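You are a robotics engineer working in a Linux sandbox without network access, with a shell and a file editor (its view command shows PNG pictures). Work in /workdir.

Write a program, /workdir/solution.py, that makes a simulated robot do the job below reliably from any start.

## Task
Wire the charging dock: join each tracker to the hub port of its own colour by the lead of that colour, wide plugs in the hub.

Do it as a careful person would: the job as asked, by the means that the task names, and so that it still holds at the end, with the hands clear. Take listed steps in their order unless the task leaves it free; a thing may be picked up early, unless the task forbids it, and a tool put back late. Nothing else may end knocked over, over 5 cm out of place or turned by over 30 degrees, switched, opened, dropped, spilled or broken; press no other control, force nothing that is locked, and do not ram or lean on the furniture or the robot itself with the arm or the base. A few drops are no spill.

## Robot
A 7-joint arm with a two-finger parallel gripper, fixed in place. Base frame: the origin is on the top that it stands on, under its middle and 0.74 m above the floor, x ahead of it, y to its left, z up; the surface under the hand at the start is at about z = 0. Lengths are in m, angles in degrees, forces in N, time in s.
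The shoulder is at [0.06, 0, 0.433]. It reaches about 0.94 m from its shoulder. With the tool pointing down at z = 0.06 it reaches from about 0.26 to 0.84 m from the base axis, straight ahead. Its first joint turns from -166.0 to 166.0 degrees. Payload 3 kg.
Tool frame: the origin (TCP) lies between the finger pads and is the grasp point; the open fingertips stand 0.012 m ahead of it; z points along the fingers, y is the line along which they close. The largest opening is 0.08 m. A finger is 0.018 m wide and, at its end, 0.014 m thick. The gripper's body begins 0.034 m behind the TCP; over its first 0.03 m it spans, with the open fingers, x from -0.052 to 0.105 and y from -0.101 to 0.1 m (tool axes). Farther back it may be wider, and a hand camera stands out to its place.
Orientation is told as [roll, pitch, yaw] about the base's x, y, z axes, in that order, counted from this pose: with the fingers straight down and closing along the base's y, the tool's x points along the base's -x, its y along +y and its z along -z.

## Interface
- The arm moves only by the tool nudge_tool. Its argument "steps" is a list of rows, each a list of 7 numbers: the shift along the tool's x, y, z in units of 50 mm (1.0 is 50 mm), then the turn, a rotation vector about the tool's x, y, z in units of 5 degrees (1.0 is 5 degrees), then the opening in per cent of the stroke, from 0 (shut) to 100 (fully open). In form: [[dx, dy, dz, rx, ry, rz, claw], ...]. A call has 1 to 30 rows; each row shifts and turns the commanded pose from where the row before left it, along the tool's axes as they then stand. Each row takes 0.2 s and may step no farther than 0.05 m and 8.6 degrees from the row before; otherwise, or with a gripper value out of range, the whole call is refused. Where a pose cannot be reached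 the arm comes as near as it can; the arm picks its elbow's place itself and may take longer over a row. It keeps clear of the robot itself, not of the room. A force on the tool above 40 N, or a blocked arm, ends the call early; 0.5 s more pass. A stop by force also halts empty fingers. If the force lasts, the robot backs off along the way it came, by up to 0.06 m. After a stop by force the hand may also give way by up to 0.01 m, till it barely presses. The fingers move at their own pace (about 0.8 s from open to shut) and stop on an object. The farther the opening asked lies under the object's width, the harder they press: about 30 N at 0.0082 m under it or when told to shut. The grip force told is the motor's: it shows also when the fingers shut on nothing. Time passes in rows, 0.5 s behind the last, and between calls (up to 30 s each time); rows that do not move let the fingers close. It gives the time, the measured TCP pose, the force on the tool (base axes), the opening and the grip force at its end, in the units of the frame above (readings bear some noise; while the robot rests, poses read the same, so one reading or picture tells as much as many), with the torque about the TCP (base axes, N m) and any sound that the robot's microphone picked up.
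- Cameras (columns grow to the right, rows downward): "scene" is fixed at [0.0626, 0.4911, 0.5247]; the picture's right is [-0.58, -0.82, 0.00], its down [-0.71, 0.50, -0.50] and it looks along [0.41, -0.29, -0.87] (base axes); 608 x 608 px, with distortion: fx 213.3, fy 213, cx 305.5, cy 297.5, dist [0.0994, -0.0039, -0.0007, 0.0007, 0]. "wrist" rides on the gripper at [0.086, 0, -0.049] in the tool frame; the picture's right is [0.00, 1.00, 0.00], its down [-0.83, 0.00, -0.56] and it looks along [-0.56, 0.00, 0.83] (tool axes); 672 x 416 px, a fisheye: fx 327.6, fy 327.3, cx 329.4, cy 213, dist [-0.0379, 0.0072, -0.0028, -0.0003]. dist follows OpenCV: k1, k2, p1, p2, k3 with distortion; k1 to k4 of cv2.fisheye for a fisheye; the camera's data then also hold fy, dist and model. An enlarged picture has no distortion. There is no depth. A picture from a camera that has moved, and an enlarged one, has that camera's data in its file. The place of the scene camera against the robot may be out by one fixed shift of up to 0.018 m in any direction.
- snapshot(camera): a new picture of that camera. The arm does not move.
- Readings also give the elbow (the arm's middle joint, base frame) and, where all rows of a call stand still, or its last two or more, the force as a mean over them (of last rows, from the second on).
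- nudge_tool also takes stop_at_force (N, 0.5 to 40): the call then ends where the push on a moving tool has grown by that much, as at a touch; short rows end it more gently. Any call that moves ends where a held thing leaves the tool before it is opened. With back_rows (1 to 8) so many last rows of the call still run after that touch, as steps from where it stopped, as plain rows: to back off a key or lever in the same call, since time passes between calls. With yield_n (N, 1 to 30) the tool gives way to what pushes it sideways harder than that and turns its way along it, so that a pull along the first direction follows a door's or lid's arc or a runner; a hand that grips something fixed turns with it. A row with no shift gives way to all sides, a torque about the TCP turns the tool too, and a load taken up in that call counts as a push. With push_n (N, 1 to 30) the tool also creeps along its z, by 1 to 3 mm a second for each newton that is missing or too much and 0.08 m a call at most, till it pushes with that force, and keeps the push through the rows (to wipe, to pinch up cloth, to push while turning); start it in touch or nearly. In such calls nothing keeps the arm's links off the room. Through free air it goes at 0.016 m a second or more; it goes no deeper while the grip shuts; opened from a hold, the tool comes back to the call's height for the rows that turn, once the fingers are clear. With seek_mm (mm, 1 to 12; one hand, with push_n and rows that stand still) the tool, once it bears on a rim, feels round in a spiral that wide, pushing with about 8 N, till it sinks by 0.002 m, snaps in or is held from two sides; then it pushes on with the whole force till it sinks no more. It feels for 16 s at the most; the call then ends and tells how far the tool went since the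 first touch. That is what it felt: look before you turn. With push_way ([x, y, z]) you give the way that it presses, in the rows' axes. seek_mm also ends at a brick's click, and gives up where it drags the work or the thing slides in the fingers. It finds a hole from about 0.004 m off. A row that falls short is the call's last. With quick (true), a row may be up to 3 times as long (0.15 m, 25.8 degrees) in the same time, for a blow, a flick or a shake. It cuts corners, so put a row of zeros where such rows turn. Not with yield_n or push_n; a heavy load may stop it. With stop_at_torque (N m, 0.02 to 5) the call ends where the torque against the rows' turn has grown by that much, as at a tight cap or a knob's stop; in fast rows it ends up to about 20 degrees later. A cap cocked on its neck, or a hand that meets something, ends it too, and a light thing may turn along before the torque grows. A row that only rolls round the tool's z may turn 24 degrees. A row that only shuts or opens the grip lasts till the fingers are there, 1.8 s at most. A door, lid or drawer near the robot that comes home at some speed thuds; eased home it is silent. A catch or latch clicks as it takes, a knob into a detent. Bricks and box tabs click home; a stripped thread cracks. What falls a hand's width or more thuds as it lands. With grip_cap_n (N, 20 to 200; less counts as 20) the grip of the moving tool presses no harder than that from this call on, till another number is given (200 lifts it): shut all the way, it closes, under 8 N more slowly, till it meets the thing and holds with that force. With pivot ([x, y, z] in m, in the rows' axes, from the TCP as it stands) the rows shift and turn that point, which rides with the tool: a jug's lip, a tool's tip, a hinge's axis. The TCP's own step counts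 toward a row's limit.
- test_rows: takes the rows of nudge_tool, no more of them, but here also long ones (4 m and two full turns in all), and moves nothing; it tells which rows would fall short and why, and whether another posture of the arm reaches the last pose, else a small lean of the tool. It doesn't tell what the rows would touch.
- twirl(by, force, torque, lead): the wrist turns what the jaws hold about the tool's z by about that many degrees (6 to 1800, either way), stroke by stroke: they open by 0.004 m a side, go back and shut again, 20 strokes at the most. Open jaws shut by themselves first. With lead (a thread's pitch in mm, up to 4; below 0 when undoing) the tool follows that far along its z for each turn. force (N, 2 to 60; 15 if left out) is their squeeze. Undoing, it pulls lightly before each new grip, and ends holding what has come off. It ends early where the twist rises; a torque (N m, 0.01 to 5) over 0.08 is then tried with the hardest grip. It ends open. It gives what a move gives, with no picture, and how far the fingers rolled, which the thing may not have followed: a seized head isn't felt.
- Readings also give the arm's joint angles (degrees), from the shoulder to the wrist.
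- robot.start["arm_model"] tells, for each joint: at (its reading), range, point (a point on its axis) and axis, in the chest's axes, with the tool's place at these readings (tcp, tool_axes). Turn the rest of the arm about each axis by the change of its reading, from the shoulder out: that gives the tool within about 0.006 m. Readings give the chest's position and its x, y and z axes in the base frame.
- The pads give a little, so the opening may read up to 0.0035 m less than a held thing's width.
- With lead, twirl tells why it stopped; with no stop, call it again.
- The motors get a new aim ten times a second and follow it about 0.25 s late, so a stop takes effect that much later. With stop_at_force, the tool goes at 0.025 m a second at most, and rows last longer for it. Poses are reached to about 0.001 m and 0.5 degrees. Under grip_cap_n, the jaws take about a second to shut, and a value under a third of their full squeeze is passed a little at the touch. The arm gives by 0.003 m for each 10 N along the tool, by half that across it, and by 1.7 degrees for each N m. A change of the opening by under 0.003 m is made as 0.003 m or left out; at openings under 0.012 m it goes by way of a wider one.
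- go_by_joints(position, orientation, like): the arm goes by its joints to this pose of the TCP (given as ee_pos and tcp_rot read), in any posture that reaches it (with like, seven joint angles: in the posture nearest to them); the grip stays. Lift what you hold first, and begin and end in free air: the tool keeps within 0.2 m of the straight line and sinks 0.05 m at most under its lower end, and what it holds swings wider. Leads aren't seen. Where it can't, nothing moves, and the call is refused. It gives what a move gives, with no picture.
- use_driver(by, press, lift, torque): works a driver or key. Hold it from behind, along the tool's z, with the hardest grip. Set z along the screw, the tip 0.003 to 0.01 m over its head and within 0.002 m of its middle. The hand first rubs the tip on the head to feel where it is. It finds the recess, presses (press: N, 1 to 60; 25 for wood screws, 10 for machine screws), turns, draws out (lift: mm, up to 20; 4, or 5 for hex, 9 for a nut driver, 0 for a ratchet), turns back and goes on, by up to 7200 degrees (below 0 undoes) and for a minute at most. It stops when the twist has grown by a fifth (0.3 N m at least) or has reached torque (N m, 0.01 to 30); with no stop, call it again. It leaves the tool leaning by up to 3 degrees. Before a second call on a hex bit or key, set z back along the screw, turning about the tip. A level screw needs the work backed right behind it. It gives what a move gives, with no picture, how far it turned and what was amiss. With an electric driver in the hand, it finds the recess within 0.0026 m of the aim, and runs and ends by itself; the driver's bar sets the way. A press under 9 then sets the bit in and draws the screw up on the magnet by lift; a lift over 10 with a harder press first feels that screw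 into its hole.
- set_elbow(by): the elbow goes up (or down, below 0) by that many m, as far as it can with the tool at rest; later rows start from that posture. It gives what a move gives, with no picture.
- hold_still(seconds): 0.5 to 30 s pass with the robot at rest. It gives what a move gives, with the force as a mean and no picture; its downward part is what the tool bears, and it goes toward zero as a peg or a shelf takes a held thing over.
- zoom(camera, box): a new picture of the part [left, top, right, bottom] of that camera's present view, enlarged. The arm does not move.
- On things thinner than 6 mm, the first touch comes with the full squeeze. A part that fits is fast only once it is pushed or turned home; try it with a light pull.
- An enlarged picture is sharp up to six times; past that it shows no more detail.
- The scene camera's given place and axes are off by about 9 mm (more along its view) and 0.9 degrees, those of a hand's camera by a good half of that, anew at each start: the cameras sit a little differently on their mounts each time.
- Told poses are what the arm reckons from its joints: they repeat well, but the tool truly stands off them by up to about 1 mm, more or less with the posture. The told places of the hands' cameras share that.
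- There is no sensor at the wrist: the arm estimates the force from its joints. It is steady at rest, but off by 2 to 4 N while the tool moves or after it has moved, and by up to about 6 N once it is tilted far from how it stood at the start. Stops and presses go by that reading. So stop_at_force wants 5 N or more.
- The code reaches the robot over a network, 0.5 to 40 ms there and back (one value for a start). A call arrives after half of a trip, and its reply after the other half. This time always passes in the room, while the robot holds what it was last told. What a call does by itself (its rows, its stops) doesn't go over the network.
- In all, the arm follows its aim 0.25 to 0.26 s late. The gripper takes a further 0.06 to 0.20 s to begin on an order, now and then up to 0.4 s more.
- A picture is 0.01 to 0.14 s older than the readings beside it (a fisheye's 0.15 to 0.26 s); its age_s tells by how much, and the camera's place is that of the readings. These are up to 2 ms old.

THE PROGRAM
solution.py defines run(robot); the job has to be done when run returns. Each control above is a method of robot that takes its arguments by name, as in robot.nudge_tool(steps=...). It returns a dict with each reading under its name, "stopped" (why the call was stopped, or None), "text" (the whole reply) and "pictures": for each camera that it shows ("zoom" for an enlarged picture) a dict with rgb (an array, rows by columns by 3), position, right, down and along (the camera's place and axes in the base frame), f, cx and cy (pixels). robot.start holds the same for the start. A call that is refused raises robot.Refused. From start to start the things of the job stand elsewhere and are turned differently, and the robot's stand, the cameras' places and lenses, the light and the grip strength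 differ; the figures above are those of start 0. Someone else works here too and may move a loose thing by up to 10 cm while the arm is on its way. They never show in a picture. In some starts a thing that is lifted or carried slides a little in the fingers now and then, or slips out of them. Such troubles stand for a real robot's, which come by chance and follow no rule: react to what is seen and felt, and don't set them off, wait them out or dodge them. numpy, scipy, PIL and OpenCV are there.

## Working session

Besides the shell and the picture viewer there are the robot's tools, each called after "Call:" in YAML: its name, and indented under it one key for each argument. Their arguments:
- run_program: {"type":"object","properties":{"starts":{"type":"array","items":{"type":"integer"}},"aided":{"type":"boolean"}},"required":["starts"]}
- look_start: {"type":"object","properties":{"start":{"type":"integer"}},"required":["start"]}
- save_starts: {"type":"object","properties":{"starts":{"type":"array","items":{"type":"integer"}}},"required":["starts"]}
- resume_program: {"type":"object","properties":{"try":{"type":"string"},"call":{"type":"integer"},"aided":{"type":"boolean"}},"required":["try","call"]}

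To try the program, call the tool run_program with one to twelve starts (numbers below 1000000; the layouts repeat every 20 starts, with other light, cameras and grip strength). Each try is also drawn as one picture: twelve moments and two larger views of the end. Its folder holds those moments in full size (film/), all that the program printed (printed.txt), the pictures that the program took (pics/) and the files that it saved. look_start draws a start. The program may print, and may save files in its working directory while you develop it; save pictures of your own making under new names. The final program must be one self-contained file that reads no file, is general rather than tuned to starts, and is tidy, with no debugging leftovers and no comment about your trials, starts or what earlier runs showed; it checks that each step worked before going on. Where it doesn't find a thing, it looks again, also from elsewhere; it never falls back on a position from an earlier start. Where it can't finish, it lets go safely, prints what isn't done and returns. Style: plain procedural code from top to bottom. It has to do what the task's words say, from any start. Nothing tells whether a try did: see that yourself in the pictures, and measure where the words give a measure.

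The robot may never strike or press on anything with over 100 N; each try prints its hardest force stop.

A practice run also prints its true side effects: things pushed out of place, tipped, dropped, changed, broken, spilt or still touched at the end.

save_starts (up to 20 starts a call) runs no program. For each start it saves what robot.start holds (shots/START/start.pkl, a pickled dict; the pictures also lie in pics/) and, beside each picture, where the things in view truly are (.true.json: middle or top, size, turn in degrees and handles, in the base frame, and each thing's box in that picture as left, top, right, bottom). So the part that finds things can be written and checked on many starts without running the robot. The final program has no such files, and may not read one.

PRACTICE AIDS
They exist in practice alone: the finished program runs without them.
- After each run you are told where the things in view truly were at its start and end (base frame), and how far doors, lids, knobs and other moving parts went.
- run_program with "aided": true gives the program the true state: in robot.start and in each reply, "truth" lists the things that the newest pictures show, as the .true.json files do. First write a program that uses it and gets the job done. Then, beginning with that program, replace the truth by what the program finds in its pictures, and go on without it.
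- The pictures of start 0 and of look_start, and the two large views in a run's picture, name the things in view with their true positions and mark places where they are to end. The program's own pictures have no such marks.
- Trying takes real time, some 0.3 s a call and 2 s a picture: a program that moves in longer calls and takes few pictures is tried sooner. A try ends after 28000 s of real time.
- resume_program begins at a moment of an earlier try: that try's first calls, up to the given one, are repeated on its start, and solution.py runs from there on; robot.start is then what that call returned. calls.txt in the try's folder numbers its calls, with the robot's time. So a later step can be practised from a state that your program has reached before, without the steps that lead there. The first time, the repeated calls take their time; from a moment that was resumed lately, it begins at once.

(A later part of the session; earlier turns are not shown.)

```bash
cd /workdir; cat src/f_grip.py; cat dev/y2.py dev/y3.py
```

```text
# ---------------------------------------------------------------- choosing a grip

def hand_points(tip, axes, opening):
    """With the fingertips' middle at tip: the lowest corners of the hand, its camera and its fingers, with a little to spare."""
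    body = [(x * side, y, z) for x, z in ((0.007, -0.033), (0.021, -0.033), (0.0255, -0.047), (0.03, -0.06))
            for side in (-1, 1) for y in np.linspace(-0.104, 0.104, 27)]
    camera = [(x, y, z) for x, z in ((0.07, -0.056), (0.099, -0.038), (0.108, -0.055)) for y in (-0.024, 0, 0.024)]
    fingers = [(x, side * (opening / 2 + y), z) for x in (-0.01, 0, 0.01) for side in (-1, 1)
               for y, z in ((0, FINGERTIP), (0.007, FINGERTIP), (0.0155, FINGERTIP), (0.021, -0.012))]
    return np.array(body + camera + fingers) @ axes.T + tcp_of(tip, axes)


def hand_clear(arm, bench, tip, axes, opening):
    """Whether the fingertips can come straight down to this place past the dock, the seated plugs and the robot's plate."""
    points = hand_points(tip, axes, opening)
    x, y, z = points.T
    hit = (np.abs(x) < 0.305) & (((y < 0.001) & (z < HUB_TOP + 0.001)) | ((y < 0.007) & (z < 0.008)))
    for port in bench["seated"]:
        half = np.where(y < SEATED_Y - SHOULDER, BODY[port[1]][0] / 2, 0.004)
        hit |= (np.abs(x - bench["ports"][port]) < half + 0.0005) & (y < 0.038) & (z < PORT_Z + 0.006)
    return not (hit | (points @ arm["frame"].T + arm["origin"] < PLATE_CORNER).all(1)).any()


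def beyond_the_dock(tip, axes):
    """How far the hand reaches out low past the ends of the dock, where other things stand."""
    x, _, z = hand_points(tip, axes, 0.02).T
    return max(0.0, np.abs(x[z < 0.12]).max(initial=0) - 0.38)


def clutter_round(view, evidence, bench, plug, far_end, cord):
    """What lies and hangs round a plug and its cord: places on the bench with their weights, and places in the air.

    Far_end holds the places of its own lead's other end, where that is plugged in."""
    colour, frame = plug["colour"], plug_frames(plug["pose"])
    places = np.stack(np.meshgrid(plug["pose"][0] + np.arange(-80, 81) * 0.002, np.arange(135) * 0.002), -1)
    half = BODY[plug["kind"]][0] / 2 + 0.002
    weights, in_air = np.zeros(places.shape[:2]), np.zeros(places.shape[:2], bool)
    for name in COLOURS:
        layer = cord_layer(view, evidence, name, cord if name == colour else ())
        if name in (colour, "white"):
            hide(view, layer, box_corners((SHOULDER - 0.002 if name == colour else 0.011, 0.025), (-half, half), (-0.004, 0.004)) @ frame + plug["pose"][:3])
        if name == colour:
            hide(view, layer, box_corners((-0.026, SHOULDER), (-0.0055, 0.0055), (-0.002, 0.002)) @ frame + plug["pose"][:3])
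        low, high = (in_picture(view, pixels) & (sample(layer, pixels) > 0.55) for pixels in (project(view, level(places)) for level in (lying, hanging)))
        tied = len(seats(bench, name))
        if tied:
            in_air |= high & (places[..., 1] < 0.11)
            low &= (places[..., 1] > 0.075) | (tied == 1 and name != colour)
        weights = np.maximum(weights, low * (TIED if tied else LOOSE))
    for other in bench["plugs"]:
        if port_of(other) != port_of(plug):
            along, across = np.moveaxis((places - other["pose"][:2]) @ plug_frames(other["pose"])[:2, :2].T, -1, 0)
            weights[(np.abs(along - 0.003) < 0.019) & (np.abs(across) < BODY[other["kind"]][0] / 2)] = THICK
    known = [np.c_[np.full(40, bench["ports"][port]), np.linspace(0.005, 0.05, 40)] for port in bench["seated"]]
    return places[weights > 0], weights[weights > 0], np.vstack([places[in_air]] + known + 4 * [far_end[:, :2]])


def grip_options(plug, cord, directions, seen):
    """Ways to take a plug: by its body or collar for the port, or anywhere on it or its cord to move it on the bench.

    With a run-in the fingers land that much nearer the tip and sweep back, pushing leads off the plug, which may slide along.
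    A plug that stands on its edge is taken for the port by rolling it flat to one side."""
    middle, yaw = plug["pose"][:3], plug["pose"][3]
    width = BODY["on edge" if plug["on edge"] else plug["kind"]][0]
    holds = [("body", min(toe, 0.005 if run_in else 1) - 0.009 * np.cos(np.radians(tilt)), tilt, turn, run_in, price)
             for tilt, toe, price in ((14, 0.008, 0), (7, 0.008, 0.1), (14, 0.003, 0.3), (25, 0.009, 0.05), (35, 0.009, 0.3))
             for turn in range(-30, 31, 10) for run_in in (0, 0.014, 0.024, 0.034)]
    holds += [("collar", COLLAR_HOLD - abs(turn) / 8000, 7, turn, run_in, 0.5 + abs(turn) / 40)
              for turn in (-8, 0, 8) for run_in in (-0.002, 0.012, 0.024, 0.036, 0.048)]
    if plug["on edge"]:
        holds = []
    holds += [("any", place, tilt, turn + reverse, 0, 3 + reverse / 180 + abs(place) * 15 + tilt / 100)
              for place in (-0.024, -0.012, 0, 0.01, 0.02) for tilt in (7, 30) for turn in range(-45, 46, 15) for reverse in (0, 180)]
    options = []
    for hold, place, tilt, turn, run_in, price in holds if plug["score"] else ():
        askew = np.radians(abs((turn + 90) % 180 - 90))
        foremost = place + run_in + 0.009 + width / 2 * np.sin(askew)
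        opening = (width if foremost > SHOULDER - 0.002 else 0.006) / np.cos(askew) + 0.022 * np.tan(askew) + 0.0065
        options.append({"hold": hold, "place": place, "tilt": tilt, "yaw": yaw + np.radians(turn), "opening": opening,
                        "tip": middle + heading(yaw) * place, "run-in": heading(yaw) * run_in, "cord": 0.0,
                        "price": price + 4 * askew ** 2 + (0.2 + 8 * run_in if run_in > 0 else 0)})
    for index, tilt, turn in itertools.product(range(4, len(cord) - 2), (7, 20), (0, -0.4, 0.4)):
        if seen[index - 1:index + 2].all() and cord[index][1] < 0.232:
            options.append({"hold": "cord", "tilt": tilt, "yaw": directions[index] + np.pi + turn, "opening": 0.0125 + 0.015 * abs(turn),
                            "tip": cord[index], "run-in": np.zeros(3), "cord": index * CORD_STEP + plug.get("hidden cord", 0),
                            "stretch": cord[index - 2:index + 3], "price": 3.3 + 0.06 * index + abs(turn) + tilt / 100})
    for side, (tilt, place) in itertools.product((-1, 1), ((2, -0.001), (9, 0), (16, 0.001))) if plug["on edge"] else ():
        gap, aside = BODY[plug["kind"]][0] + 0.0015, side * np.cross(UP, heading(yaw))
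        options.append({"hold": "rolling", "place": place, "tilt": tilt, "roll": 16 * side, "yaw": yaw, "opening": gap,
                        "tip": middle + place * heading(yaw) - (gap / 2 + 0.001) * aside, "run-in": np.zeros(3), "cord": 0.0,
                        "draw": 1.1 * gap * aside, "price": 0.4 + tilt / 20})
    return options


def finger_zones(places, grips, margin):
    """For each grip and place, where the fingers land: whether it is between them, under one, or swept by the run-in."""
    yaws, openings = (np.array([[grip[key]] for grip in grips]) for key in ("yaw", "opening"))
    tips, run_ins = (np.array([grip[key] for grip in grips]) for key in ("tip", "run-in"))
    dx, dy = np.moveaxis(places - (tips + run_ins)[:, None, :2], -1, 0)
    ahead = dx * np.cos(yaws) + dy * np.sin(yaws)
    out = np.abs(dy * np.cos(yaws) - dx * np.sin(yaws)) - openings / 2
    level_with = (ahead > -0.012) & (ahead < 0.009 + margin)
    swept = (out < 0.0155) & (ahead <= -0.012) & (ahead > -0.012 - np.linalg.norm(run_ins, axis=1, keepdims=True))
    return level_with & (out < margin), level_with & (out >= margin) & (out < 0.0155), swept


def by_price(grips, low, weights, in_air):
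    """The grips in the order of their price, to which is added what their fingers would catch, tread on or sweep."""
    between, under, swept = finger_zones(low, grips, 0.001)
    prices = (between + under * np.where(weights == THICK, 1, 0.06 / weights) + 0.05 * swept) @ weights
    between, under, swept = finger_zones(in_air, grips, 0.003)
    prices += TIED * between.sum(1) + (under + swept / 3) @ np.interp(in_air[:, 1], (0.07, 0.11), (0.18, 0.06))
    return sorted((dict(grip, price=grip["price"] + price) for grip, price in zip(grips, prices)), key=lambda grip: grip["price"])


def carry_axes(grip):
    """The tool's axes with the held plug level and pointing into the ports. The pads set a body square, but not a collar."""
    return tool_axes(WAY, grip["tilt"], grip["roll"] if grip["hold"] == "collar" else 0)


def seated_tip(bench, plug, grip):
    """Where the fingertips are with the plug home in its port."""
    return np.array([bench["ports"][port_of(plug)], SEATED_Y - grip["place"], PORT_Z - plug["pose"][2] + grip["tip"][2]])


def fitted_in(arm, bench, plug, option):
    """The option as a grip, with the least roll that lifts the hand's near end over the dock. None where there is no room."""
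    if option["hold"] == "rolling":
        grip = dict(option, axes=tool_axes(heading(option["yaw"]), option["tilt"], option["roll"]))
        room = all(hand_clear(arm, bench, tip, grip["axes"], grip["opening"]) and not beyond_the_dock(tip, grip["axes"]) and tip[1] < 0.225
                   for tip in (grip["tip"], grip["tip"] + grip["draw"]))
        return grip if room else None
    side = -np.sign(np.cos(option["yaw"]))
    thin = option["hold"] in ("cord", "collar") or option["opening"] < 0.014 or option["place"] < SHOULDER
    for roll in (0, 3) if thin else (0, 4, 8, 11):
        height = 0.009 * np.sin(np.radians(option["tilt"])) + (option["opening"] / 2 + 0.014) * np.sin(np.radians(roll))
        if roll and height > (0.003 if thin else 0.0075):
            break
        grip = dict(option, tip=above(option["tip"], height), roll=side * roll,
                    axes=tool_axes(heading(option["yaw"]), option["tilt"], side * roll))
        if all(hand_clear(arm, bench, grip["tip"] + share * grip["run-in"], grip["axes"], grip["opening"]) for share in (0, 1)):
            grip["price"] += 0.03 * roll + 15 * beyond_the_dock(grip["tip"], grip["axes"]) + 60 * max(grip["tip"][1] - 0.235, 0)
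            if grip["hold"] in ("any", "cord"):
                return grip
            held = BODY[plug["kind"]][0] if grip["hold"] == "body" else 0.005
            seat = seated_tip(bench, plug, grip)
            grip["price"] += 0.3 * (not hand_clear(arm, bench, seat, tool_axes(WAY, grip["tilt"] - 5), held))
            return grip if hand_clear(arm, bench, seat, carry_axes(grip), held) else None
    return None


def slack(bench, colour, place, used):
    """How much cord is to spare between a seated plug of that colour, if any, and a place that much cord from the other plug."""
    return min((CORD_LENGTH - 0.07 - used - np.hypot(place[0] - x, place[1] - 0.067) for x in seats(bench, colour)), default=1.0)


def crowding(bench, colour, places):
    """How much the other leads and plugs would be in the way of a plug of that colour at each of these places."""
    crowd = cv2.blur(np.max([layer * (0.4 if name == colour else 1) for name, layer in bench["map"].items()], 0), (46, 56))
    others = [name for name in COLOURS if name != colour]
    strung = [name for name in others if len(seats(bench, name)) == 2 or name in (bench["waiting"] or ())]
    return [30 * sample(crowd, (np.array([[x, y + 0.005]]) - MAP_CORNER) / MAP_CELL)[0]
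            + sum(covering(bench, name, (x, y)) for name in strung) + sum(4 * in_bight(bench, name, (x, y)) for name in others)
            + sum(3 * np.exp(-(np.linalg.norm(other["pose"][:2] - (x, y)) / 0.035) ** 2) for other in bench["plugs"])
            for x, y in places]


def drags(bench, plug, grip):
    """Shifts of a gripped cord that drag its plug over the bench, first those that leave it clearest of the other leads."""
    middle, start = lying(plug["pose"][:3]), lying(grip["tip"])
    shifts = [length * spin(turn * UP) @ unit(start - middle) for length in (0.03, 0.05, 0.07) for turn in np.arange(-3, 4) * 0.4]
    ends = [start + shift for shift in shifts if 0.05 < (start + shift)[1] < 0.235]
    places = [(end - np.linalg.norm(start - middle) * unit(end - middle))[:2] for end in ends]
    return [ends[index] - start for index in np.argsort(crowding(bench, plug["colour"], places))]


def way_out(arm, bench, plug, grip, clutter):
    """The shifts that draw a gripped plug out from under the dock's face and whatever lies or hangs over it ahead of the fingers.

    The fingers rise before the long part, so as to pass over the cords behind them."""
    middle, way = plug["pose"][:3], heading(plug["pose"][3])
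    along, across = ((clutter - middle[:2]) @ plug_frames(plug["pose"])[:2, :2].T).T
    over = along[(np.abs(across) < 0.011) & (along > (grip["tip"] - middle) @ way) & (along < 0.025)]
    under = max(0.005 - middle[1] - TIP[plug["kind"]] * way[1], 0.0)
    first = [0.001 * UP - under * WAY] if under else []
    if grip["hold"] == "cord":
        lift, back = (0.02 if grip["cord"] > STIFF_CORD else 0.04) * UP, 0.06 * unit(lying(grip["tip"]) - middle)
    elif len(over) > 2:
        lift, back = 0.012 * UP - under * WAY, -way * min(0.03 - over.min(), 0.06)
    else:
        return first
    least = min(slack(bench, plug["colour"], grip["tip"], grip["cord"]), 0)
    for shift in drags(bench, plug, grip) if grip["cord"] > STIFF_CORD else (back, 0.7 * back - 0.015 * WAY, 0.5 * back, -0.025 * WAY):
        if slack(bench, plug["colour"], grip["tip"] + shift, grip["cord"]) > least \
                and all(hand_clear(arm, bench, grip["tip"] + lift + share * shift, grip["axes"], 0.016) for share in (0.5, 1)):
            return first + [lift, lift + shift]
    return first


def follow_arch(arm, bench, plug, grip, view):
    """A cord may arch over other leads. A second picture, from aside, tells how high it passes, and the grip is moved there."""
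    aside = unit(np.cross(UP, grip["stretch"][-1] - grip["stretch"][0]))
    x, y, _ = grip["tip"] + 0.045 * aside * np.sign((grip["tip"] - view["centre"]) @ aside)
    other, evidence = look_down(arm, bench, x, np.clip(y, 0.06, 0.19), 0.21, 330)
    soft = cv2.GaussianBlur(evidence["cords"][plug["colour"]], (0, 0), 0.0008 * other["focal"] / other["centre"][2])
    stretches = np.array([on_level(view, project(view, grip["stretch"]), z) for z in np.arange(0.002, 0.05, 0.002)])
    scores = sample(soft, project(other, stretches)).mean(1)
    best = np.argmax(scores - 4 * stretches[:, 0, 2])
    print("arch", round(scores[best], 2), ((stretches[best, 2] - grip["tip"]) * 1000).round())  #dbg
    if scores[best] > 0.4:
        grip["tip"] = above(stretches[best, 2], max(grip["tip"][2], stretches[best, 2, 2] - 0.011))


def likeness(grip, old):
    """What it adds to the price of a grip that the old one did no good."""
    if grip["hold"] != old["hold"]:
        return 0
    telling = "roll" if grip["hold"] == "rolling" else "tilt"
    return 1 + (grip[telling] == old[telling])


def plan_grip(arm, bench, plug, view, evidence):
    """The cheapest grip that the hand has room for and the arm can reach. Holds that missed cost more, and chance brings in others."""
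    port, far_end = port_of(plug), np.zeros((0, 3))
    if mate_of(port) in bench["seated"]:
        places, _, seen = follow_cord(view, evidence, plug["colour"], home_pose(bench, mate_of(port)), hanging, 0.09)
        far_end = places[seen]
    cord = follow_cord(view, evidence, plug["colour"], plug["pose"], lying, 0.17, far_end)
    low, weights, in_air = clutter_round(view, evidence, bench, plug, far_end, cord[0])
    yaw = plug["pose"][3]  #dbg
    grips = [grip for grip in (fitted_in(arm, bench, plug, option) for option in grip_options(plug, *cord)) if grip]
    for grip, chance in zip(grips, np.random.default_rng(bench["tries"][port]).random(len(grips))):
        grip["price"] += 0.3 * max(bench["tries"][port] - 2, 0) * chance
        grip["price"] += sum(likeness(grip, old) for old in bench["missed"][port] if old)
    refused = []
    for grip in by_price(grips, low, weights, in_air) if grips else ():
        if grip["price"] > 12 + bench["tries"][port] or any(angle_between(grip["axes"], axes) < 4 for axes in refused):
            continue
        pos = tcp_of(grip["tip"], grip["axes"])
        poses = [(above(pos), grip["axes"]), (pos, grip["axes"]), (above(pos), grip["axes"])]
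        if grip["hold"] not in ("any", "cord"):
            home = tcp_of(seated_tip(bench, plug, grip), carry_axes(grip))
            poses += [(above(home - 0.04 * WAY), carry_axes(grip)), (home, carry_axes(grip))]
        if in_reach(arm, *poses):
            grip["way out"] = way_out(arm, bench, plug, grip, np.vstack([low, in_air]))
            print("grip", grip["hold"], "at %d tilt %d turn %d roll %d open %d" % (-grip["cord"] * 1000 or grip["place"] * 1000, grip["tilt"], (np.degrees(grip["yaw"] - yaw) + 180) % 360 - 180, grip["roll"], grip["opening"] * 1000), "run-in %d" % (grip["run-in"] @ heading(yaw) * 1000), "out", (grip["way out"][-1][:2] * 1000).round() if grip["way out"] else "[0. 0.]", "price %.2f" % grip["price"], "refused", len(refused))  #dbg
            return grip
        refused.append(grip["axes"])
    return None

PORTS={('green','wide'):-0.058,('red','wide'):-0.029,('yellow','wide'):0,('white','wide'):0.029,('blue','wide'):0.058,('green','narrow'):-0.262,('white','narrow'):-0.19,('blue','narrow'):-0.118,('red','narrow'):0.118,('yellow','narrow'):0.19}
CAL=([1.7,1.56,-2.35,4.21,-4.41,4.55,2.35],[375.16,271.01,-0.1,-1.56]); LOOSE_PORTS=[('white','wide')]
def find_ports(arm):
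    m,p=(np.array(a)/1000 for a in CAL); arm['mount']=m; work_from(arm,p[:3],spin(UP*p[3])); return PORTS
_first_look=first_look
def first_look(arm,ports):
    bench=_first_look(arm,ports); bench['seated']=set(ports)-set(LOOSE_PORTS); bench['limits']={p:0.018*(p not in LOOSE_PORTS) for p in ports}; bench['plugs']=[]; bench['overlaps']=set()
    return bench
PORT=('white','wide')
def true(arm,label=''):
    t=arm["robot"].truth.get("wide white plug") or dict(centre=[0.428,0.424,0.011],tilt=0,foot_top_z=0); c=(np.array(t['centre'])-arm['origin'])@arm['frame']
    print('>',label,'true',(c*1000).round(),t['tilt'],t['foot_top_z'],'tip',((arm['pos']+FINGERTIP*arm['axes'][:,2])*1000).round(1),'w',arm['width'],arm['reply']['force'],(arm['reply']['stopped'] or '')[:30]); return c
def see(arm,bench):
    c=true(arm); plug={"colour":PORT[0],"kind":PORT[1],"pose":np.r_[c,WAY_YAW,0]}
    plug,view,evidence=inspect(arm,bench,plug)
    print("=====",round(plug["score"],2),(plug["pose"][:2]*1000).round(1),round((np.degrees(plug["pose"][3])+270)%360-180),plug["on edge"]); return plug
def relay(arm,bench,x,y,yaw,plug=None):
    plug=plug or see(arm,bench); way=heading(plug['pose'][3])
    come_down(arm,above(plug['pose'][:3]+0.005*way,0.001),tool_axes(way,7),0.022); move(arm,leg(opening=0)); true(arm,'held')
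    way=heading(WAY_YAW+np.radians(yaw)); come_down(arm,np.array([x,y,0.001])+0.005*way,tool_axes(way,7)); let_go(arm,0.016)
def roll(arm,bench,side,rho,gap,e,draw,more,load=0.0025):
    plug=see(arm,bench); way=heading(plug['pose'][3]); aside=side*np.cross(UP,way); print('--- side',side,'roll',rho,'gap',gap,'e',e,'draw',draw,more)
    if plug['pose'][1]<0.155 or plug['pose'][1]>0.2 or not plug['on edge']:
        relay(arm,bench,-0.005,0.175,60,plug); plug=see(arm,bench); way=heading(plug['pose'][3]); aside=side*np.cross(UP,way)
    if not plug['on edge']: return False
    axes=tool_axes(way,2,rho*side); level=tool_axes(way,2); r=np.radians(rho)
    come_down(arm,above(plug['pose'][:3]+(e-gap/2*np.cos(r))*aside,0.008),axes,gap); true(arm,'down')
    top=arm["aim"]+FINGERTIP*arm["aim_axes"][:,2]-load*UP
    floor=lambda a: 0.0003+(gap/2+0.014)*np.sin(a)-0.0015
    low=above(top+draw*aside,floor(r))
    move(arm,leg(tcp_of(top,axes),axes),leg(tcp_of(top+0.65*draw*aside,axes),step=0.002),leg(tcp_of(low,axes),step=0.002),stop_at_force=18); true(arm,'low')
    half=tool_axes(way,2,rho*side/2)
    ok=move(arm,leg(tcp_of(above(low+0.6*more*aside,floor(r/2)),half),half,rows=3),stop_at_force=12); true(arm,'half')
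    ok=ok and move(arm,leg(tcp_of(above(low+more*aside,-0.0005),level),level,rows=3),stop_at_force=12); true(arm,'level')
    if ok and (arm['pos']+FINGERTIP*arm['axes'][:,2])[2]<0.002: move(arm,leg(opening=0)); true(arm,'SHUT')
    else: move(arm,leg(arm['pos']+0.002*UP,arm['axes']))
    let_go(arm,0.02)
    return True
def run(robot):
    arm = {"robot": robot, "mount": np.zeros(7), "opening": 0.026, "origin": np.zeros(3), "frame": np.eye(3), "popped": False, "snapped": False}
    note(arm, robot.start); ports=find_ports(arm)
    bench = {"ports": ports, "seated": set(ports)-{PORT}, "plugs": [], "map": {colour: np.zeros(MAP_SHAPE, np.float32) for colour in COLOURS}}
    relay(arm,bench,-0.005,0.175,60)
    for v in ((26,0.017,-0.001,0.013,0.006),(26,0.0175,-0.001,0.016,0.005),(23,0.017,-0.002,0.016,0.005),(28,0.017,-0.001,0.012,0.008)):
        for side in (1,-1):
            if not roll(arm,bench,side,*v): return
```

```bash
cd /workdir; cat src/e_bench.py
```

```text
# ---------------------------------------------------------------- keeping track of the bench

def missing(bench, colour):
    return [kind for kind in TIP if (colour, kind) not in bench["seated"]]


def seats(bench, colour):
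    return [bench["ports"][colour, kind] for kind in TIP if (colour, kind) in bench["seated"]]


def port_of(plug):
    return plug["colour"], plug["kind"]


def mate_of(port):
    return port[0], "wide" if port[1] == "narrow" else "narrow"


def lost_ports(bench):
    return [port for port in bench["ports"] if port not in bench["seated"] and port not in map(port_of, bench["plugs"])]


@functools.lru_cache(maxsize=None)
def map_points():
    columns, rows = np.meshgrid(np.arange(MAP_SHAPE[1]), np.arange(MAP_SHAPE[0]))
    return np.stack([MAP_CORNER[0] + columns * MAP_CELL, MAP_CORNER[1] + rows * MAP_CELL, 0 * rows + 0.003], -1)


def plainly_seen(view, evidence, point, margin):
    """Whether a place on the bench lies in the picture with that much room round it, and not behind the hand."""
    pixels = project(view, point + margin * box_corners((-1, 1), (0, 1), (0,)))
    ahead = project(view, point + margin * WAY)
    return in_picture(view, np.vstack([pixels, ahead])).all() and sample(evidence["clear"], pixels).min() > 0.5


def update_plugs(bench, view, evidence, colour):
    """Merge what a picture shows of a colour's loose plugs with what was known of them."""
    kinds = missing(bench, colour)
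    fresh = [plug for plug in find_plugs(view, evidence, colour, seats(bench, colour))
             if plainly_seen(view, evidence, plug["pose"][:3], 0.012) and abs(plug["pose"][0]) < 0.40 and plug["pose"][1] < 0.29]
    older = [plug for plug in bench["plugs"] if plug["colour"] == colour and not plainly_seen(view, evidence, plug["pose"][:3], 0.02)]
    for plug in older:
        plug["score"] = min(plug["score"], 0.7)
    kept = []
    for plug in sorted(fresh + older, key=lambda p: -p["score"]):
        if len(kept) < len(kinds) and all(np.linalg.norm(plug["pose"][:2] - other["pose"][:2]) > 0.011 for other in kept):
            kept.append(plug)
    kept.sort(key=lambda p: -p["wideness"])
    if len(kept) == 1 and kept[0]["wideness"] < 0:
        kinds = kinds[-1:]
    for plug, kind in zip(kept, kinds):
        plug["kind"] = kind
    bench["plugs"] = [plug for plug in bench["plugs"] if plug["colour"] != colour] + kept


def look_down(arm, bench, x, y, height, size):
    """Take a picture from straight above a place and enter the leads and plugs in it: (view, evidence)."""
    camera_to(arm, np.array([x, y, height]), WAY, np.clip(np.degrees(np.arctan2(y + 0.01, height)), 22, 32))
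    view = look(arm, size, (330, 170))
    evidence = bench_evidence(view)
    pixels = project(view, map_points())
    seen = in_picture(view, pixels) & (sample(evidence["clear"], pixels) > 0.9)
    for colour in COLOURS:
        bench["map"][colour][seen] = sample(evidence["cords"][colour], pixels[seen]) > 0.55
        if missing(bench, colour):
            update_plugs(bench, view, evidence, colour)
    return view, evidence


def along_the_dock(arm, bench, count):
    """Places spread along the row of ports, the nearer end first."""
    places = np.linspace(min(bench["ports"].values()) + 0.03, max(bench["ports"].values()), count)
    return places if arm["pos"][0] < places.mean() else places[::-1]


def survey(arm, bench, closely=False):
    """Look over the whole bench in front of the dock."""
    bench["plugs"] = []
    if not closely:
        for x in along_the_dock(arm, bench, 3):
            look_down(arm, bench, x, 0.14, 0.27, 330)
    else:
        for y in (0.06, 0.17):
            for x in along_the_dock(arm, bench, 4):
                look_down(arm, bench, 1.15 * x, y, 0.21, 320)
    print("survey", [(p["colour"][0] + p["kind"][0], round(p["score"], 2), *(p["pose"][:2] * 1000).round().astype(int).tolist(), round((np.degrees(p["pose"][3]) + 270) % 360 - 180)) for p in bench["plugs"]])  #dbg


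def inspect(arm, bench, plug):
    """Look at a plug from right above: (plug, view, evidence), or None where it isn't there any more."""
    for _ in range(3):
        place = plug["pose"][:3]
        x, y, _ = place - 0.025 * heading(plug["pose"][3])
        view, evidence = look_down(arm, bench, x, np.clip(y, 0.075, 0.19), 0.21, 330)
        near = [other for other in bench["plugs"]
                if other["colour"] == plug["colour"] and plainly_seen(view, evidence, other["pose"][:3], 0.012)]
        if not near:
            return None
        plug = min(near, key=lambda other: np.linalg.norm(other["pose"][:3] - place) + 0.03 * (other["kind"] != plug["kind"]))
        if np.linalg.norm(plug["pose"][:3] - place) < 0.025:
            break
    return plug, view, evidence


def guess_plug(arm, bench, port):
    """Follow the cord of a plug that doesn't show from its other end, and take the plug to lie where the cord is lost to view.

    Gives (plug, view, evidence), or None where the other end isn't known either."""
    ends = [plug["pose"] for plug in bench["plugs"] if port_of(plug) == mate_of(port)]
    if mate_of(port) in bench["seated"]:
        ends = [home_pose(bench, mate_of(port))]
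    if not ends:
        return None
    end = ends[0]
    middle = np.mean(np.r_[map_points()[bench["map"][port[0]] > 0, 0], end[0]])
    x, y, _ = (np.clip(middle, end[0] - 0.1, end[0] + 0.1), 0.12, 0) + 0.025 * heading(2.0 * bench["tries"][port])
    view, evidence = look_down(arm, bench, x, y, 0.27, 400)
    places, directions, _ = follow_cord(view, evidence, port[0], end, lying, CORD_LENGTH, gap=0.15)
    pose = np.r_[places[-1, :2] - COLLAR_END * heading(directions[-1])[:2], LYING_Z, directions[-1], 0]
    return {"colour": port[0], "kind": port[1], "pose": pose, "score": 0.0, "on edge": False, "wideness": 0.0,
            "hidden cord": min(CORD_LENGTH - CORD_STEP * len(places), 0.08)}, view, evidence


def home_pose(bench, port):
    return np.array([bench["ports"][port], SEATED_Y, PORT_Z, WAY_YAW, 0])


def judge_seat(view, evidence, bench, port):
    """Enter whether a picture from above shows this plug in its port, and whether it stands proud or askew. Gives its pose."""
    home, fits = home_pose(bench, port), []
    for turn in (0, -0.2, 0.2):
        score, pose = fit_plug([(view, evidence[port[0]])], plug_outline(*BODY[port[1]]), home + (-SEATED_Y * turn, 0, 0, turn, 0),
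                               level_play(0.0007, 0.003, 0.04), (0.0012, 0.0006))
        fits.append((score - abs(turn) / 2, pose))
    score, pose = max(fits, key=lambda fit: fit[0])
    askew = pose[3] - WAY_YAW
    print("seat", *port, round(score, 2), ((pose - home) * 1000).round(1))  #dbg
    bench["seated"].discard(port)
    bench["proud"].discard(port)
    if score > 0.45 and abs(pose[0] + pose[1] * askew - home[0]) < 0.003 and pose[1] < TIP[port[1]] + 0.001:
        bench["seated"].add(port)
        bench["plugs"] = [plug for plug in bench["plugs"] if port_of(plug) != port]
        if pose[1] > bench["limits"][port] or abs(askew) > 0.12 + 0.06 * bench["reseated"][port]:
            bench["proud"].add(port)
    return pose


def look_at_seat(arm, bench, port):
    return judge_seat(*look_down(arm, bench, bench["ports"][port], 0.06, 0.21, 380), bench, port)


def confirm_seat(arm, bench, port):
    """Look at a plug that was just pushed, and note how far out it may show from now on. It isn't home before it has snapped."""
    bench["seated"].add(port)
    if arm["snapped"]:
        bench["limits"][port] = SEATED_Y + 0.003
    pose = look_at_seat(arm, bench, port)
    if port not in bench["proud"]:
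        bench["limits"][port] = np.clip(pose[1], SEATED_Y - 0.0008, SEATED_Y + 0.0005) + 0.0025


def check_seats(arm, bench):
    """Look at every plug that should be seated, and once more from right above at those that don't seem to be."""
    ports, places = sorted(bench["seated"]), along_the_dock(arm, bench, 3)
    for x in places:
        near = [port for port in ports if places[np.abs(places - bench["ports"][port]).argmin()] == x]
        if near:
            view, evidence = look_down(arm, bench, x, 0.035, 0.22, 380)
            for port in near:
                judge_seat(view, evidence, bench, port)
    for port in ports:
        if port not in bench["seated"] - bench["proud"]:
            look_at_seat(arm, bench, port)
    arm["popped"] = False


# ---------------------------------------------------------------- choosing the next plug

def covering(bench, colour, place):
    """How much the lead of that colour, once plugged in, would be in the way of taking a plug at this place."""
    a, b = bench["ports"][colour, "wide"], bench["ports"][colour, "narrow"]
    share = np.linspace(0, 1, 60)
    bow = np.c_[a + (b - a) * np.interp(share, (0, 0.14, 0.4, 0.6, 0.86, 1), (0, 0.02, 0.35, 0.65, 0.98, 1)),
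                np.interp(share, (0, 0.4, 0.5, 0.6, 1), (0, 0.14, 0.155, 0.14, 0))]
    x, y = place[:2]
    beneath = np.exp(-(min(abs(x - a), abs(x - b)) / 0.035) ** 2) * np.interp(y, (0.05, 0.09), (1.5, 0))
    return np.exp(-(np.linalg.norm(bow - (x, y), axis=1).min() / 0.02) ** 2) + beneath


def in_bight(bench, colour, place):
    """Whether a place lies between the two strands of a lead whose ends are both loose."""
    corners = [(plug["pose"][:3] - back * heading(plug["pose"][3]))[:2]
               for plug in bench["plugs"] if plug["colour"] == colour for back in (0, CORD_LENGTH / 2)]
    return len(corners) == 4 and cv2.pointPolygonTest(cv2.convexHull(np.float32(corners)), tuple(map(float, place[:2])), False) > 0


def overlap(bench, plug, colour):
    """1 where the lead of that colour lies over this plug's cord close behind it, -1 where it passes beneath, else 0.

    The upper cord shows in a gap of the lower one."""
    middle = (plug["pose"][:2] - 0.04 * heading(plug["pose"][3])[:2] - MAP_CORNER) / MAP_CELL
    own, other = (cv2.getRectSubPix(bench["map"][name], (141, 141), middle.round().tolist()) for name in (plug["colour"], colour))
    own_gaps, other_gaps = (cv2.morphologyEx(part, cv2.MORPH_BLACKHAT, cv2.getStructuringElement(cv2.MORPH_ELLIPSE, (25, 25)))
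                            for part in (own, other))
    cells = (other * own_gaps - own * other_gaps)[25:-25, 25:-25].sum()
    return np.sign(cells) * (abs(cells) > 5)


def first_end_price(bench, plug):
    """The trouble of beginning a lead with this plug: its mate should not come to lie under the port, nor far across it.

    A narrow mate near the dock is easily rolled onto its edge by a cord that is led across it."""
    price = 3 * (plug["on edge"] and bench["tries"][port_of(plug)] > 0)
    for mate in bench["plugs"]:
        if port_of(mate) == mate_of(port_of(plug)):
            port, side = bench["ports"][port_of(plug)], np.sign(mate["pose"][0] - plug["pose"][0])
            gap, span = side * (mate["pose"][0] - port), side * (bench["ports"][port_of(mate)] - port)
            price += 2 * np.exp(-(gap / 0.045) ** 2) + (gap < 0) * (1.5 * (span > 0) - 6 * gap) + np.interp(gap, (-0.16, -0.11), (5, 0))
            price += (mate["kind"] == "narrow" and gap < -0.03) * np.interp(mate["pose"][1], (0.08, 0.12), (3, 0))
    near = np.linalg.norm(map_points()[::2, ::2] - plug["pose"][:3], axis=-1) < 0.018
    return price + sum(layer[::2, ::2][near].sum() for name, layer in bench["map"].items() if name != plug["colour"]) / 40


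def next_plug(bench):
    """Lead by lead from the hub outward, since finished leads crowd the bench before the hub.

    A plug that was just moved comes first. One that gives trouble waits, and so does a lead that another one lies on."""
    left = [plug for plug in bench["plugs"] if bench["tries"][port_of(plug)] < MOST_TRIES]
    pinned = {lower for upper, lower in bench["overlaps"] if not seats(bench, upper)}

    def rank(plug):
        colour, tries = plug["colour"], bench["tries"][port_of(plug)]
        return (port_of(plug) != bench["moved"], tries // 5 + (tries > 0 and plug["score"] < 0.5),
                -len(seats(bench, colour)), colour in pinned, abs(bench["middles"][colour]), first_end_price(bench, plug))

    return min(left, key=rank, default=None)


def in_the_way(bench, plug):
    """A plug to lay aside before this one is plugged in: one that its lead would snare, or one that lies under its port."""
    colour, port = plug["colour"], bench["ports"][port_of(plug)]
    others = [other for other in bench["plugs"] if bench["tries"][port_of(other)] < 2]
    snared = [other for other in others
              if other["colour"] != colour and in_bight(bench, colour, other["pose"]) and overlap(bench, other, colour) < 0]
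    beneath = [other for other in others if port_of(other) != port_of(plug) and abs(other["pose"][0] - port) < 0.042
               and other["pose"][1] < (0.085 if other["colour"] == colour else 0.045 * (plug["kind"] == "wide"))]
    return next(iter(snared + beneath), None)
```

```bash
cd /workdir; cat src/d_plugs.py; cat dev/harness.py; cat dev/rs.sh dev/ord.sh
```

```text
# ---------------------------------------------------------------- seeing plugs

def plug_frames(poses):
    """For poses (x, y, z, yaw, pitch) of a plug's body: its axes toward the tip, to the side and up, as rows."""
    cy, sy, cp, sp = np.cos(poses[..., 3]), np.sin(poses[..., 3]), np.cos(poses[..., 4]), np.sin(poses[..., 4])
    return np.stack([np.stack(row, -1) for row in ((cp * cy, cp * sy, sp), (-sy, cy, 0 * cy), (-sp * cy, -sp * sy, cp))], -2)


@functools.lru_cache(maxsize=None)
def plug_outline(width, thickness, pinch=0.0):
    """Points on the outline of a plug's body and collar, for each side that it is seen from, and their normals.

    Pinch is how much of the body's rear half the pads hide on either side."""
    half, top = width / 2, thickness / 2 - 0.0008
    points = np.zeros((3, 3, 32, 3))
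    for ahead, aside in itertools.product((-1, 0, 1), repeat=2):
        marks = []
        for side in (-1, 1):
            level = -top if side == aside else top
            marks += [(a, side * (half - pinch * (a < 0.002)), level) for a in np.linspace(-0.011, 0.011, 7)]
            marks += [(a, side * (0.0034 + (a - SHOULDER) / 9), 0) for a in (-0.016, -0.018, -0.020)]
            marks += [(SHOULDER, side * (half - b), -top if ahead < 0 else top) for b in (0.0014, 0.0018, 0.0022)]
            marks += [(-SHOULDER, side * b * half, 0.0005 if ahead > 0 else top) for b in (0.15, 0.4, 0.6)]
        points[ahead + 1, aside + 1] = marks
    normals = [normal for side in (-1, 1) for normal in [(0, side, 0)] * 10 + [(-1, 0, 0)] * 3 + [(1, 0, 0)] * 3]
    return points, np.array(normals, float)


def plug_scores(view, evidence, outline, poses, gap, either_way=False):
    """How well the picture shows a plug at each pose, up to 1, by probes that gap inside and outside its outline."""
    frames = plug_frames(poses)
    toward = np.einsum("nij,nj->ni", frames, unit(view["centre"] - poses[:, :3]))
    facing = (toward[:, :2] > 0.1).astype(int) - (toward[:, :2] < -0.1) + 1
    points, normals = outline[0][facing[:, 0], facing[:, 1]], outline[1]
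    probes = np.concatenate([points - normals * gap, points + normals * gap], 1)
    inner, outer = np.split(sample(evidence, project(view, probes @ frames + poses[:, None, :3])), 2, 1)
    contrast = np.abs(inner - outer) if either_way else inner - outer
    return np.tanh(1.5 * np.maximum(contrast, -0.2)).mean(1) / np.tanh(1.5)


def softened(view, evidence, point, blur):
    """The part of the evidence round a point, blurred by that length, with the view that belongs to it."""
    scale = view["focal"] / ((point - view["centre"]) @ view["axes"][:, 2])
    shrink = max(1.0, blur * scale / 2)
    half = int(0.04 * scale / shrink)
    corner = project(view, point) - half * shrink
    part = cv2.warpAffine(evidence, np.c_[np.eye(2) * shrink, corner], (2 * half, 2 * half),
                          flags=cv2.INTER_LINEAR | cv2.WARP_INVERSE_MAP, borderMode=cv2.BORDER_REPLICATE)
    part_view = dict(view, focal=view["focal"] / shrink, cx=(view["cx"] - corner[0]) / shrink, cy=(view["cy"] - corner[1]) / shrink)
    return part_view, cv2.GaussianBlur(part, (0, 0), max(0.3, blur * scale / shrink))


def level_play(x, y, yaw):
    """The likely changes of a plug's pose that keep it level, as rows."""
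    return np.array([[x, 0, 0, 0, 0], [0, y, 0, 0, 0], [0, 0, 0, yaw, 0]])


def fit_plug(sights, outline, first, play, gaps, stiffness=0.0, either_way=False):
    """The best pose that the rows of play lead to from the first one, by random search in a shrinking cloud: (score, pose).

    A sight is a view with its evidence."""
    random = np.random.default_rng(0)
    middle, spread, pose = np.zeros(len(play)), np.eye(len(play)), first
    for gap in gaps:
        soft = [softened(*sight, pose[:3], 0.5 * gap) for sight in sights]
        for _ in range(2):
            shares = random.multivariate_normal(middle, spread, 50 * len(play), method="eigh")
            scores = np.mean([plug_scores(*sight, outline, first + shares @ play, gap, either_way) for sight in soft], 0)
            best = shares[np.argsort(stiffness * (shares ** 2).sum(1) - scores)[:len(shares) // 10]]
            middle, spread = best.mean(0), 0.3 * spread + np.cov(best.T)
        pose = first + middle @ play
    return float(np.mean([plug_scores(*sight, outline, pose[None], 0.0008, either_way) for sight in sights])), pose


def lead_evidence(view, distance):
    """For each colour a picture that is 0 on the bench and about 1 on a lead of that colour at that distance."""
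    scale = view["focal"] / distance
    image = cv2.GaussianBlur(balanced(view["rgb"]), (0, 0), 0.7)
    hue, strength = hue_and_strength(image)
    strength = np.maximum(strength - 0.08, 0)
    near = np.ones((int(0.0015 * scale) | 1,) * 2, np.uint8)
    coloured = strength / np.maximum(cv2.dilate(strength, near), 0.25)
    evidence = {name: coloured * near_hue(hue, name) for name in HUES}
    light = np.log(image.min(2) + 8)
    size = max(8, int(len(light) / scale / 0.002))
    small, taken = (cv2.resize(a, (size, size), interpolation=cv2.INTER_AREA) for a in (light, coloured))
    bench = np.maximum(cv2.morphologyEx(small + 9 * (taken > 0.1).astype(np.float32), cv2.MORPH_OPEN, np.ones((13, 13), np.uint8)),
                       cv2.medianBlur((small * 40).astype(np.uint8), 21) / np.float32(40))
    above = np.maximum(light - cv2.resize(bench, light.shape[::-1]) - 0.03, 0) * (strength < 0.1)
    evidence["white"] = above / np.maximum(cv2.dilate(above, near), 0.13)
    evidence["light"] = light / 0.2
    return evidence


def white_cords(light, coloured, scale):
    """A picture that is about 1 on thin bright lines with darker, colourless bench on both sides."""
    shrink = min(1.0, 1 / (0.0006 * scale))
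    small, taken = (cv2.resize(a, None, fx=shrink, fy=shrink, interpolation=cv2.INTER_AREA) for a in (light, coloured))
    taken = 5 * np.clip(taken * 6 - 1, 0, 1)
    y, x = np.mgrid[-14:15, -14:15] / (scale * shrink)
    ridge = np.zeros_like(small)
    for angle in np.arange(10) * np.pi / 10:
        along, across = x * np.cos(angle) + y * np.sin(angle), y * np.cos(angle) - x * np.sin(angle)
        strips = [np.exp(-(along / 0.003) ** 2 - ((across - offset) / 0.0006) ** 2) for offset in (0, -0.0034, 0.0034)]
        middle, left, right = (cv2.filter2D(small + sign * taken, -1, strip / strip.sum()) for strip, sign in zip(strips, (-1, 1, 1)))
        ridge = np.maximum(ridge, middle - np.maximum(left, right))
    return np.minimum(cv2.resize(ridge, light.shape[::-1]) / 0.675, 1)


def hide(view, image, corners):
    """Blank the part of a picture that a convex body with these corners covers."""
    pixels = np.clip(project(view, np.asarray(corners)), -8000, 8000).astype(np.int32)
    cv2.fillConvexPoly(image, cv2.convexHull(pixels), 0)


def box_corners(xs, ys, zs):
    return np.array(list(itertools.product(xs, ys, zs)), float)


def bench_evidence(view):
    """The evidence of a picture from above. Its layer clear is 0 where the dock or the hand hides the bench.

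    Under cords it has a layer for each colour that leaves out the bench's pale patches, and with them the white plugs."""
    evidence = lead_evidence(view, view["centre"][2])
    clear = np.ones_like(evidence["light"])
    hide(view, clear, box_corners((-0.30, 0.30), (-0.2, 0.0005), (0, HUB_TOP)))
    hide(view, clear, box_corners((-0.05, 0.011), (-0.11, 0.11), (-0.03, 0.013)) @ view["tool_axes"].T + view["tool"])
    cords = {name: evidence[name] * clear for name in HUES}
    cords["white"] = clear * white_cords(evidence["light"], np.max([evidence[name] for name in HUES], 0), view["focal"] / view["centre"][2])
    return dict(evidence, clear=clear, cords=cords)


def cord_behind(view, layer, poses):
    """For each pose of a plug, how well the layer shows a cord right behind its collar, up to 1."""
    probes = np.array([[(COLLAR_END - back, aside, 0) for aside in np.arange(-4, 5) * 0.001] for back in (0.006, 0.010, 0.014)])
    return sample(layer, project(view, probes @ plug_frames(poses)[:, None] + poses[:, None, None, :3])).max(2).mean(1)


def find_plugs(view, evidence, colour, seats):
    """The loose plugs that the evidence of one colour shows; seats are the places of this colour's seated plugs.

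    A pale patch of the bench may pass for a white plug, and a white plug's bright tip for its collar, but neither has a cord."""
    loose = evidence[colour] * evidence["clear"]
    for x in seats:
        hide(view, loose, box_corners((x - 0.009, x + 0.009), (0, 0.032), (0.030, 0.038)))
    scale = view["focal"] / view["centre"][2]
    solid = (cv2.GaussianBlur(loose, (0, 0), 0.0006 * scale) > 0.5).astype(np.uint8)
    depth = cv2.distanceTransform(solid, cv2.DIST_L2, 3) / scale
    turns, shifts = (g.ravel() for g in np.meshgrid(np.radians(np.arange(0, 360, 10)), np.arange(-3, 4) * 0.003))
    thinner = 0.0004 + 1.2 / scale if colour == "white" else -0.0004
    found = []
    for _ in range(30 if colour == "white" else 5):
        row, column = np.unravel_index(depth.argmax(), depth.shape)
        if depth[row, column] < 0.0034:
            break
        cv2.circle(depth, (int(column), int(row)), int(0.016 * scale), 0, -1)
        point = on_level(view, [column, row], 0.007)
        poses = np.c_[point[:2] + shifts[:, None] * np.c_[np.cos(turns), np.sin(turns)], 0 * turns + LYING_Z, turns, 0 * turns]
        soft = softened(view, loose, point, 0.001)
        corded = 0.25 * cord_behind(view, evidence["cords"][colour], poses) if colour == "white" else 0
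        fits = {}
        for shape, (width, thickness) in BODY.items():
            outline = plug_outline(round(width - thinner, 4), thickness)
            scores = plug_scores(*soft, outline, poses, 0.002)
            best = np.argmax(scores + corded)
            fits[shape] = (0.0, None)
            if scores[best] > 0.4:
                fits[shape] = fit_plug([(view, loose)], outline, poses[best], level_play(0.0015, 0.0015, 0.08), (0.0012, 0.0006))
        shape = max(fits, key=lambda name: fits[name][0])
        score, pose = fits[shape]
        if score > 0.4 and (colour != "white" or score > 0.68 or follow_cord(view, evidence, colour, pose, lying, 0.03)[2].sum() > 3):
            found.append({"colour": colour, "score": score, "pose": pose, "on edge": shape == "on edge",
                          "wideness": fits["wide"][0] - fits["narrow"][0]})
    return found


def hanging(places):
    """The places, each at the height at which a cord from a seated plug would pass it."""
    return np.concatenate([places[..., :2], np.interp(places[..., 1:2], (0.045, 0.09, 0.16), (PORT_Z, 0.025, 0.005))], -1)


def lying(places):
    return np.concatenate([places[..., :2], np.full_like(places[..., :1], 0.004)], -1)


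def cord_layer(view, evidence, colour, without):
    """The evidence of one colour's cord, blanked along these places."""
    layer = evidence["cords"][colour].copy()
    for place in without:
        hide(view, layer, place + box_corners((-0.0035, 0.0035), (-0.0035, 0.0035), (0,)))
    return layer


def follow_cord(view, evidence, colour, pose, level, length, without=(), gap=0.04):
    """Trace the cord of a plug at this pose, up to a longer gap than that: its places, its directions, and where it is seen."""
    soft = cv2.GaussianBlur(cord_layer(view, evidence, colour, without), (0, 0), 0.001 * view["focal"] / view["centre"][2])
    rear = pose[:3] + COLLAR_END * heading(pose[3])
    start = on_level(view, project(view, rear), level(rear)[2])
    bends = np.linspace(-0.24, 0.24, 7)
    paths, scores = np.array([[[start[0], start[1], pose[3] + np.pi, 1.0]]]), np.zeros(1)
    for _ in range(int(length / CORD_STEP)):
        angles = (paths[:, -1, 2:3] + bends).ravel()
        places = np.repeat(paths[:, -1, :2], len(bends), 0) + CORD_STEP * np.c_[np.cos(angles), np.sin(angles)]
        pixels = project(view, level(places))
        in_view = in_picture(view, pixels) & (sample(evidence["clear"], pixels) > 0.5)
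        seen = sample(soft, pixels) * in_view
        totals = (scores[:, None] - 3 * bends ** 2).ravel() + np.where(in_view, np.minimum(1.5 * seen, 0.8), 0.4 * (places[:, 1] > 0.01))
        order = np.argsort(-totals)
        unlike = np.unique(np.round(np.c_[places / 0.0015, angles / 0.08])[order], axis=0, return_index=True)[1]
        kept = order[np.sort(unlike)[:400]]
        paths, scores = np.concatenate([paths[kept // len(bends)], np.c_[places, angles, seen][kept, None]], 1), totals[kept]
    shown = np.flatnonzero(paths[0, :, 3] > 0.45)
    path = paths[0, :shown[np.argmax(np.diff(shown, append=np.inf) > gap / CORD_STEP)] + 1]
    return level(path[:, :2]), path[:, 2], path[:, 3] > 0.45


import pickle as _pickle, time as _time
_inner = run
np.set_printoptions(suppress=True, linewidth=200, legacy='1.25')
LOG = []
class _Spy:
    def __init__(s, robot):
        s._r = robot; s.start = robot.start; s.Refused = robot.Refused; s.n = 0; s.truth = {}
        s.f = open('log.pkl', 'wb'); _pickle.dump(('start', {}, robot.start), s.f); s.keep(robot.start)
    def keep(s, r):
        for t in r.get('truth', []) or []: s.truth[t['name']] = t
    def __getattr__(s, name):
        f = getattr(s._r, name)
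        def call(**kw):
            r = f(**kw); s.n += 1; s.keep(r)
            q = dict(r); q['pictures'] = {c: {k: v for k, v in p.items() if k != 'rgb'} for c, p in r.get('pictures', {}).items()}
            _pickle.dump((name, kw, q), s.f); s.f.flush()
            if 'ee_pos' in r:
                print('  #%d' % s.n, r['t'], r['ee_pos'], r['tcp_rot'], 'F', r['force'], 'w', r['gripper_width'], r['grasp_force'], [round(j) for j in r['joint angles']], r.get('heard', ''), r['stopped'] or '', file=s.out)
            else: print('  #%d' % s.n, name, kw if name != 'test_rows' else r['text'], file=s.out)
            s.out.flush()
            return r
        return call
def run(robot):
    import builtins
    spy = _Spy(robot); spy.out = open('trace.txt', 'w'); plain = builtins.print
    def both(*a, **k):
        if 'file' in k: return plain(*a, **k)
        plain(*a, file=spy.out); spy.out.flush()
        if str(a[0]).startswith(('Not', 'All')): plain(*a)
    globals()['print'] = both
    t0 = _time.time()
    try: _inner(spy)
    finally: plain('real s', round(_time.time() - t0), 'cpu', round(_time.process_time(), 1))
#!/bin/bash
# shorter real trace
dev/rv.sh $1 2000 | sed -E 's/\| in hand (wide|narrow) ([0-9.]+) \[[^]]*\] ([0-9.]+) \[[^ ]+ [^ ]+ [^ ]+ [^ ]+ ([^]]*)\]/| ih \2 \3 p\4/g; s/seek snap ([-0-9.]+) \[[^]]*\]/SNAP/g; s/stopped in row [0-9]+: the force on the tool changed[^[]*\[[^]]*\]/stop/g; s/\| seat [a-z]+ [a-z]+ ([0-9.]+) \[[^ ]+ ([^ ]+) [^ ]+ ([^ ]+) [^]]*\]/| s \1 \2 \3/g; s/^\| calibration.*//' | cut -c1-${2:-330}
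#!/bin/bash
# ord.sh NAME "order" starts...
cd /workdir; n=$1; o=$2; shift 2
if [ -n "$o" ]; then export SET="$SET
ORDER='$o'.split(); next_plug=lambda bench: min((p for p in bench['plugs'] if bench['tries'][port_of(p)]<MOST_TRIES), key=lambda p: ORDER.index(p['colour'][0]+p['kind'][0])+10*(bench['tries'][port_of(p)]//4), default=None)"; fi
LIMIT=${LIMIT:-420} python3 dev/fake.py /tmp/$n "$@" > /tmp/$n.log 2>&1
```

```bash
cd /workdir; ls runs; for r in 030 031; do for d in runs/${r}*; do echo $d; cat $d/printed.txt | cut -c1-170 | head -90; done; done
```

```text
002_start1
003_start1
004_start1
005_start3
005_start8
006_start7
007_start2
008_start1
009_start1
010_start0
010_start13
010_start18
010_start5
010_start8
010_start9
011_start0
011_start4
011_start5
012_start0
012_start4
012_start5
013_start21
013_start28
013_start32
014_start41
014_start43
014_start46
015_start44
015_start47
015_start50
016_start44
017_start44
018_start62
018_start63
018_start65
018_start68
018_start73
018_start79
019_start82
019_start83
019_start88
019_start91
019_start93
019_start98
020_start82
021_start82
022_start100
022_start102
022_start107
022_start109
022_start114
022_start115
022_start116
022_start117
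022_start118
023_start120
023_start122
023_start128
023_start130
023_start131
023_start133
023_start134
023_start135
023_start136
023_start138
024_start140
024_start142
024_start145
024_start148
024_start149
024_start154
024_start155
024_start156
024_start157
024_start158
025_start161
025_start162
025_start163
025_start164
025_start166
025_start167
025_start168
025_start169
025_start172
025_start173
025_start176
025_start179
026_start161
027_start161
028_start161
029_start161
030_start161
031_start161
runs/030_start161
real s 166 cpu 6.1
runs/031_start161
real s 277 cpu 8.4
```

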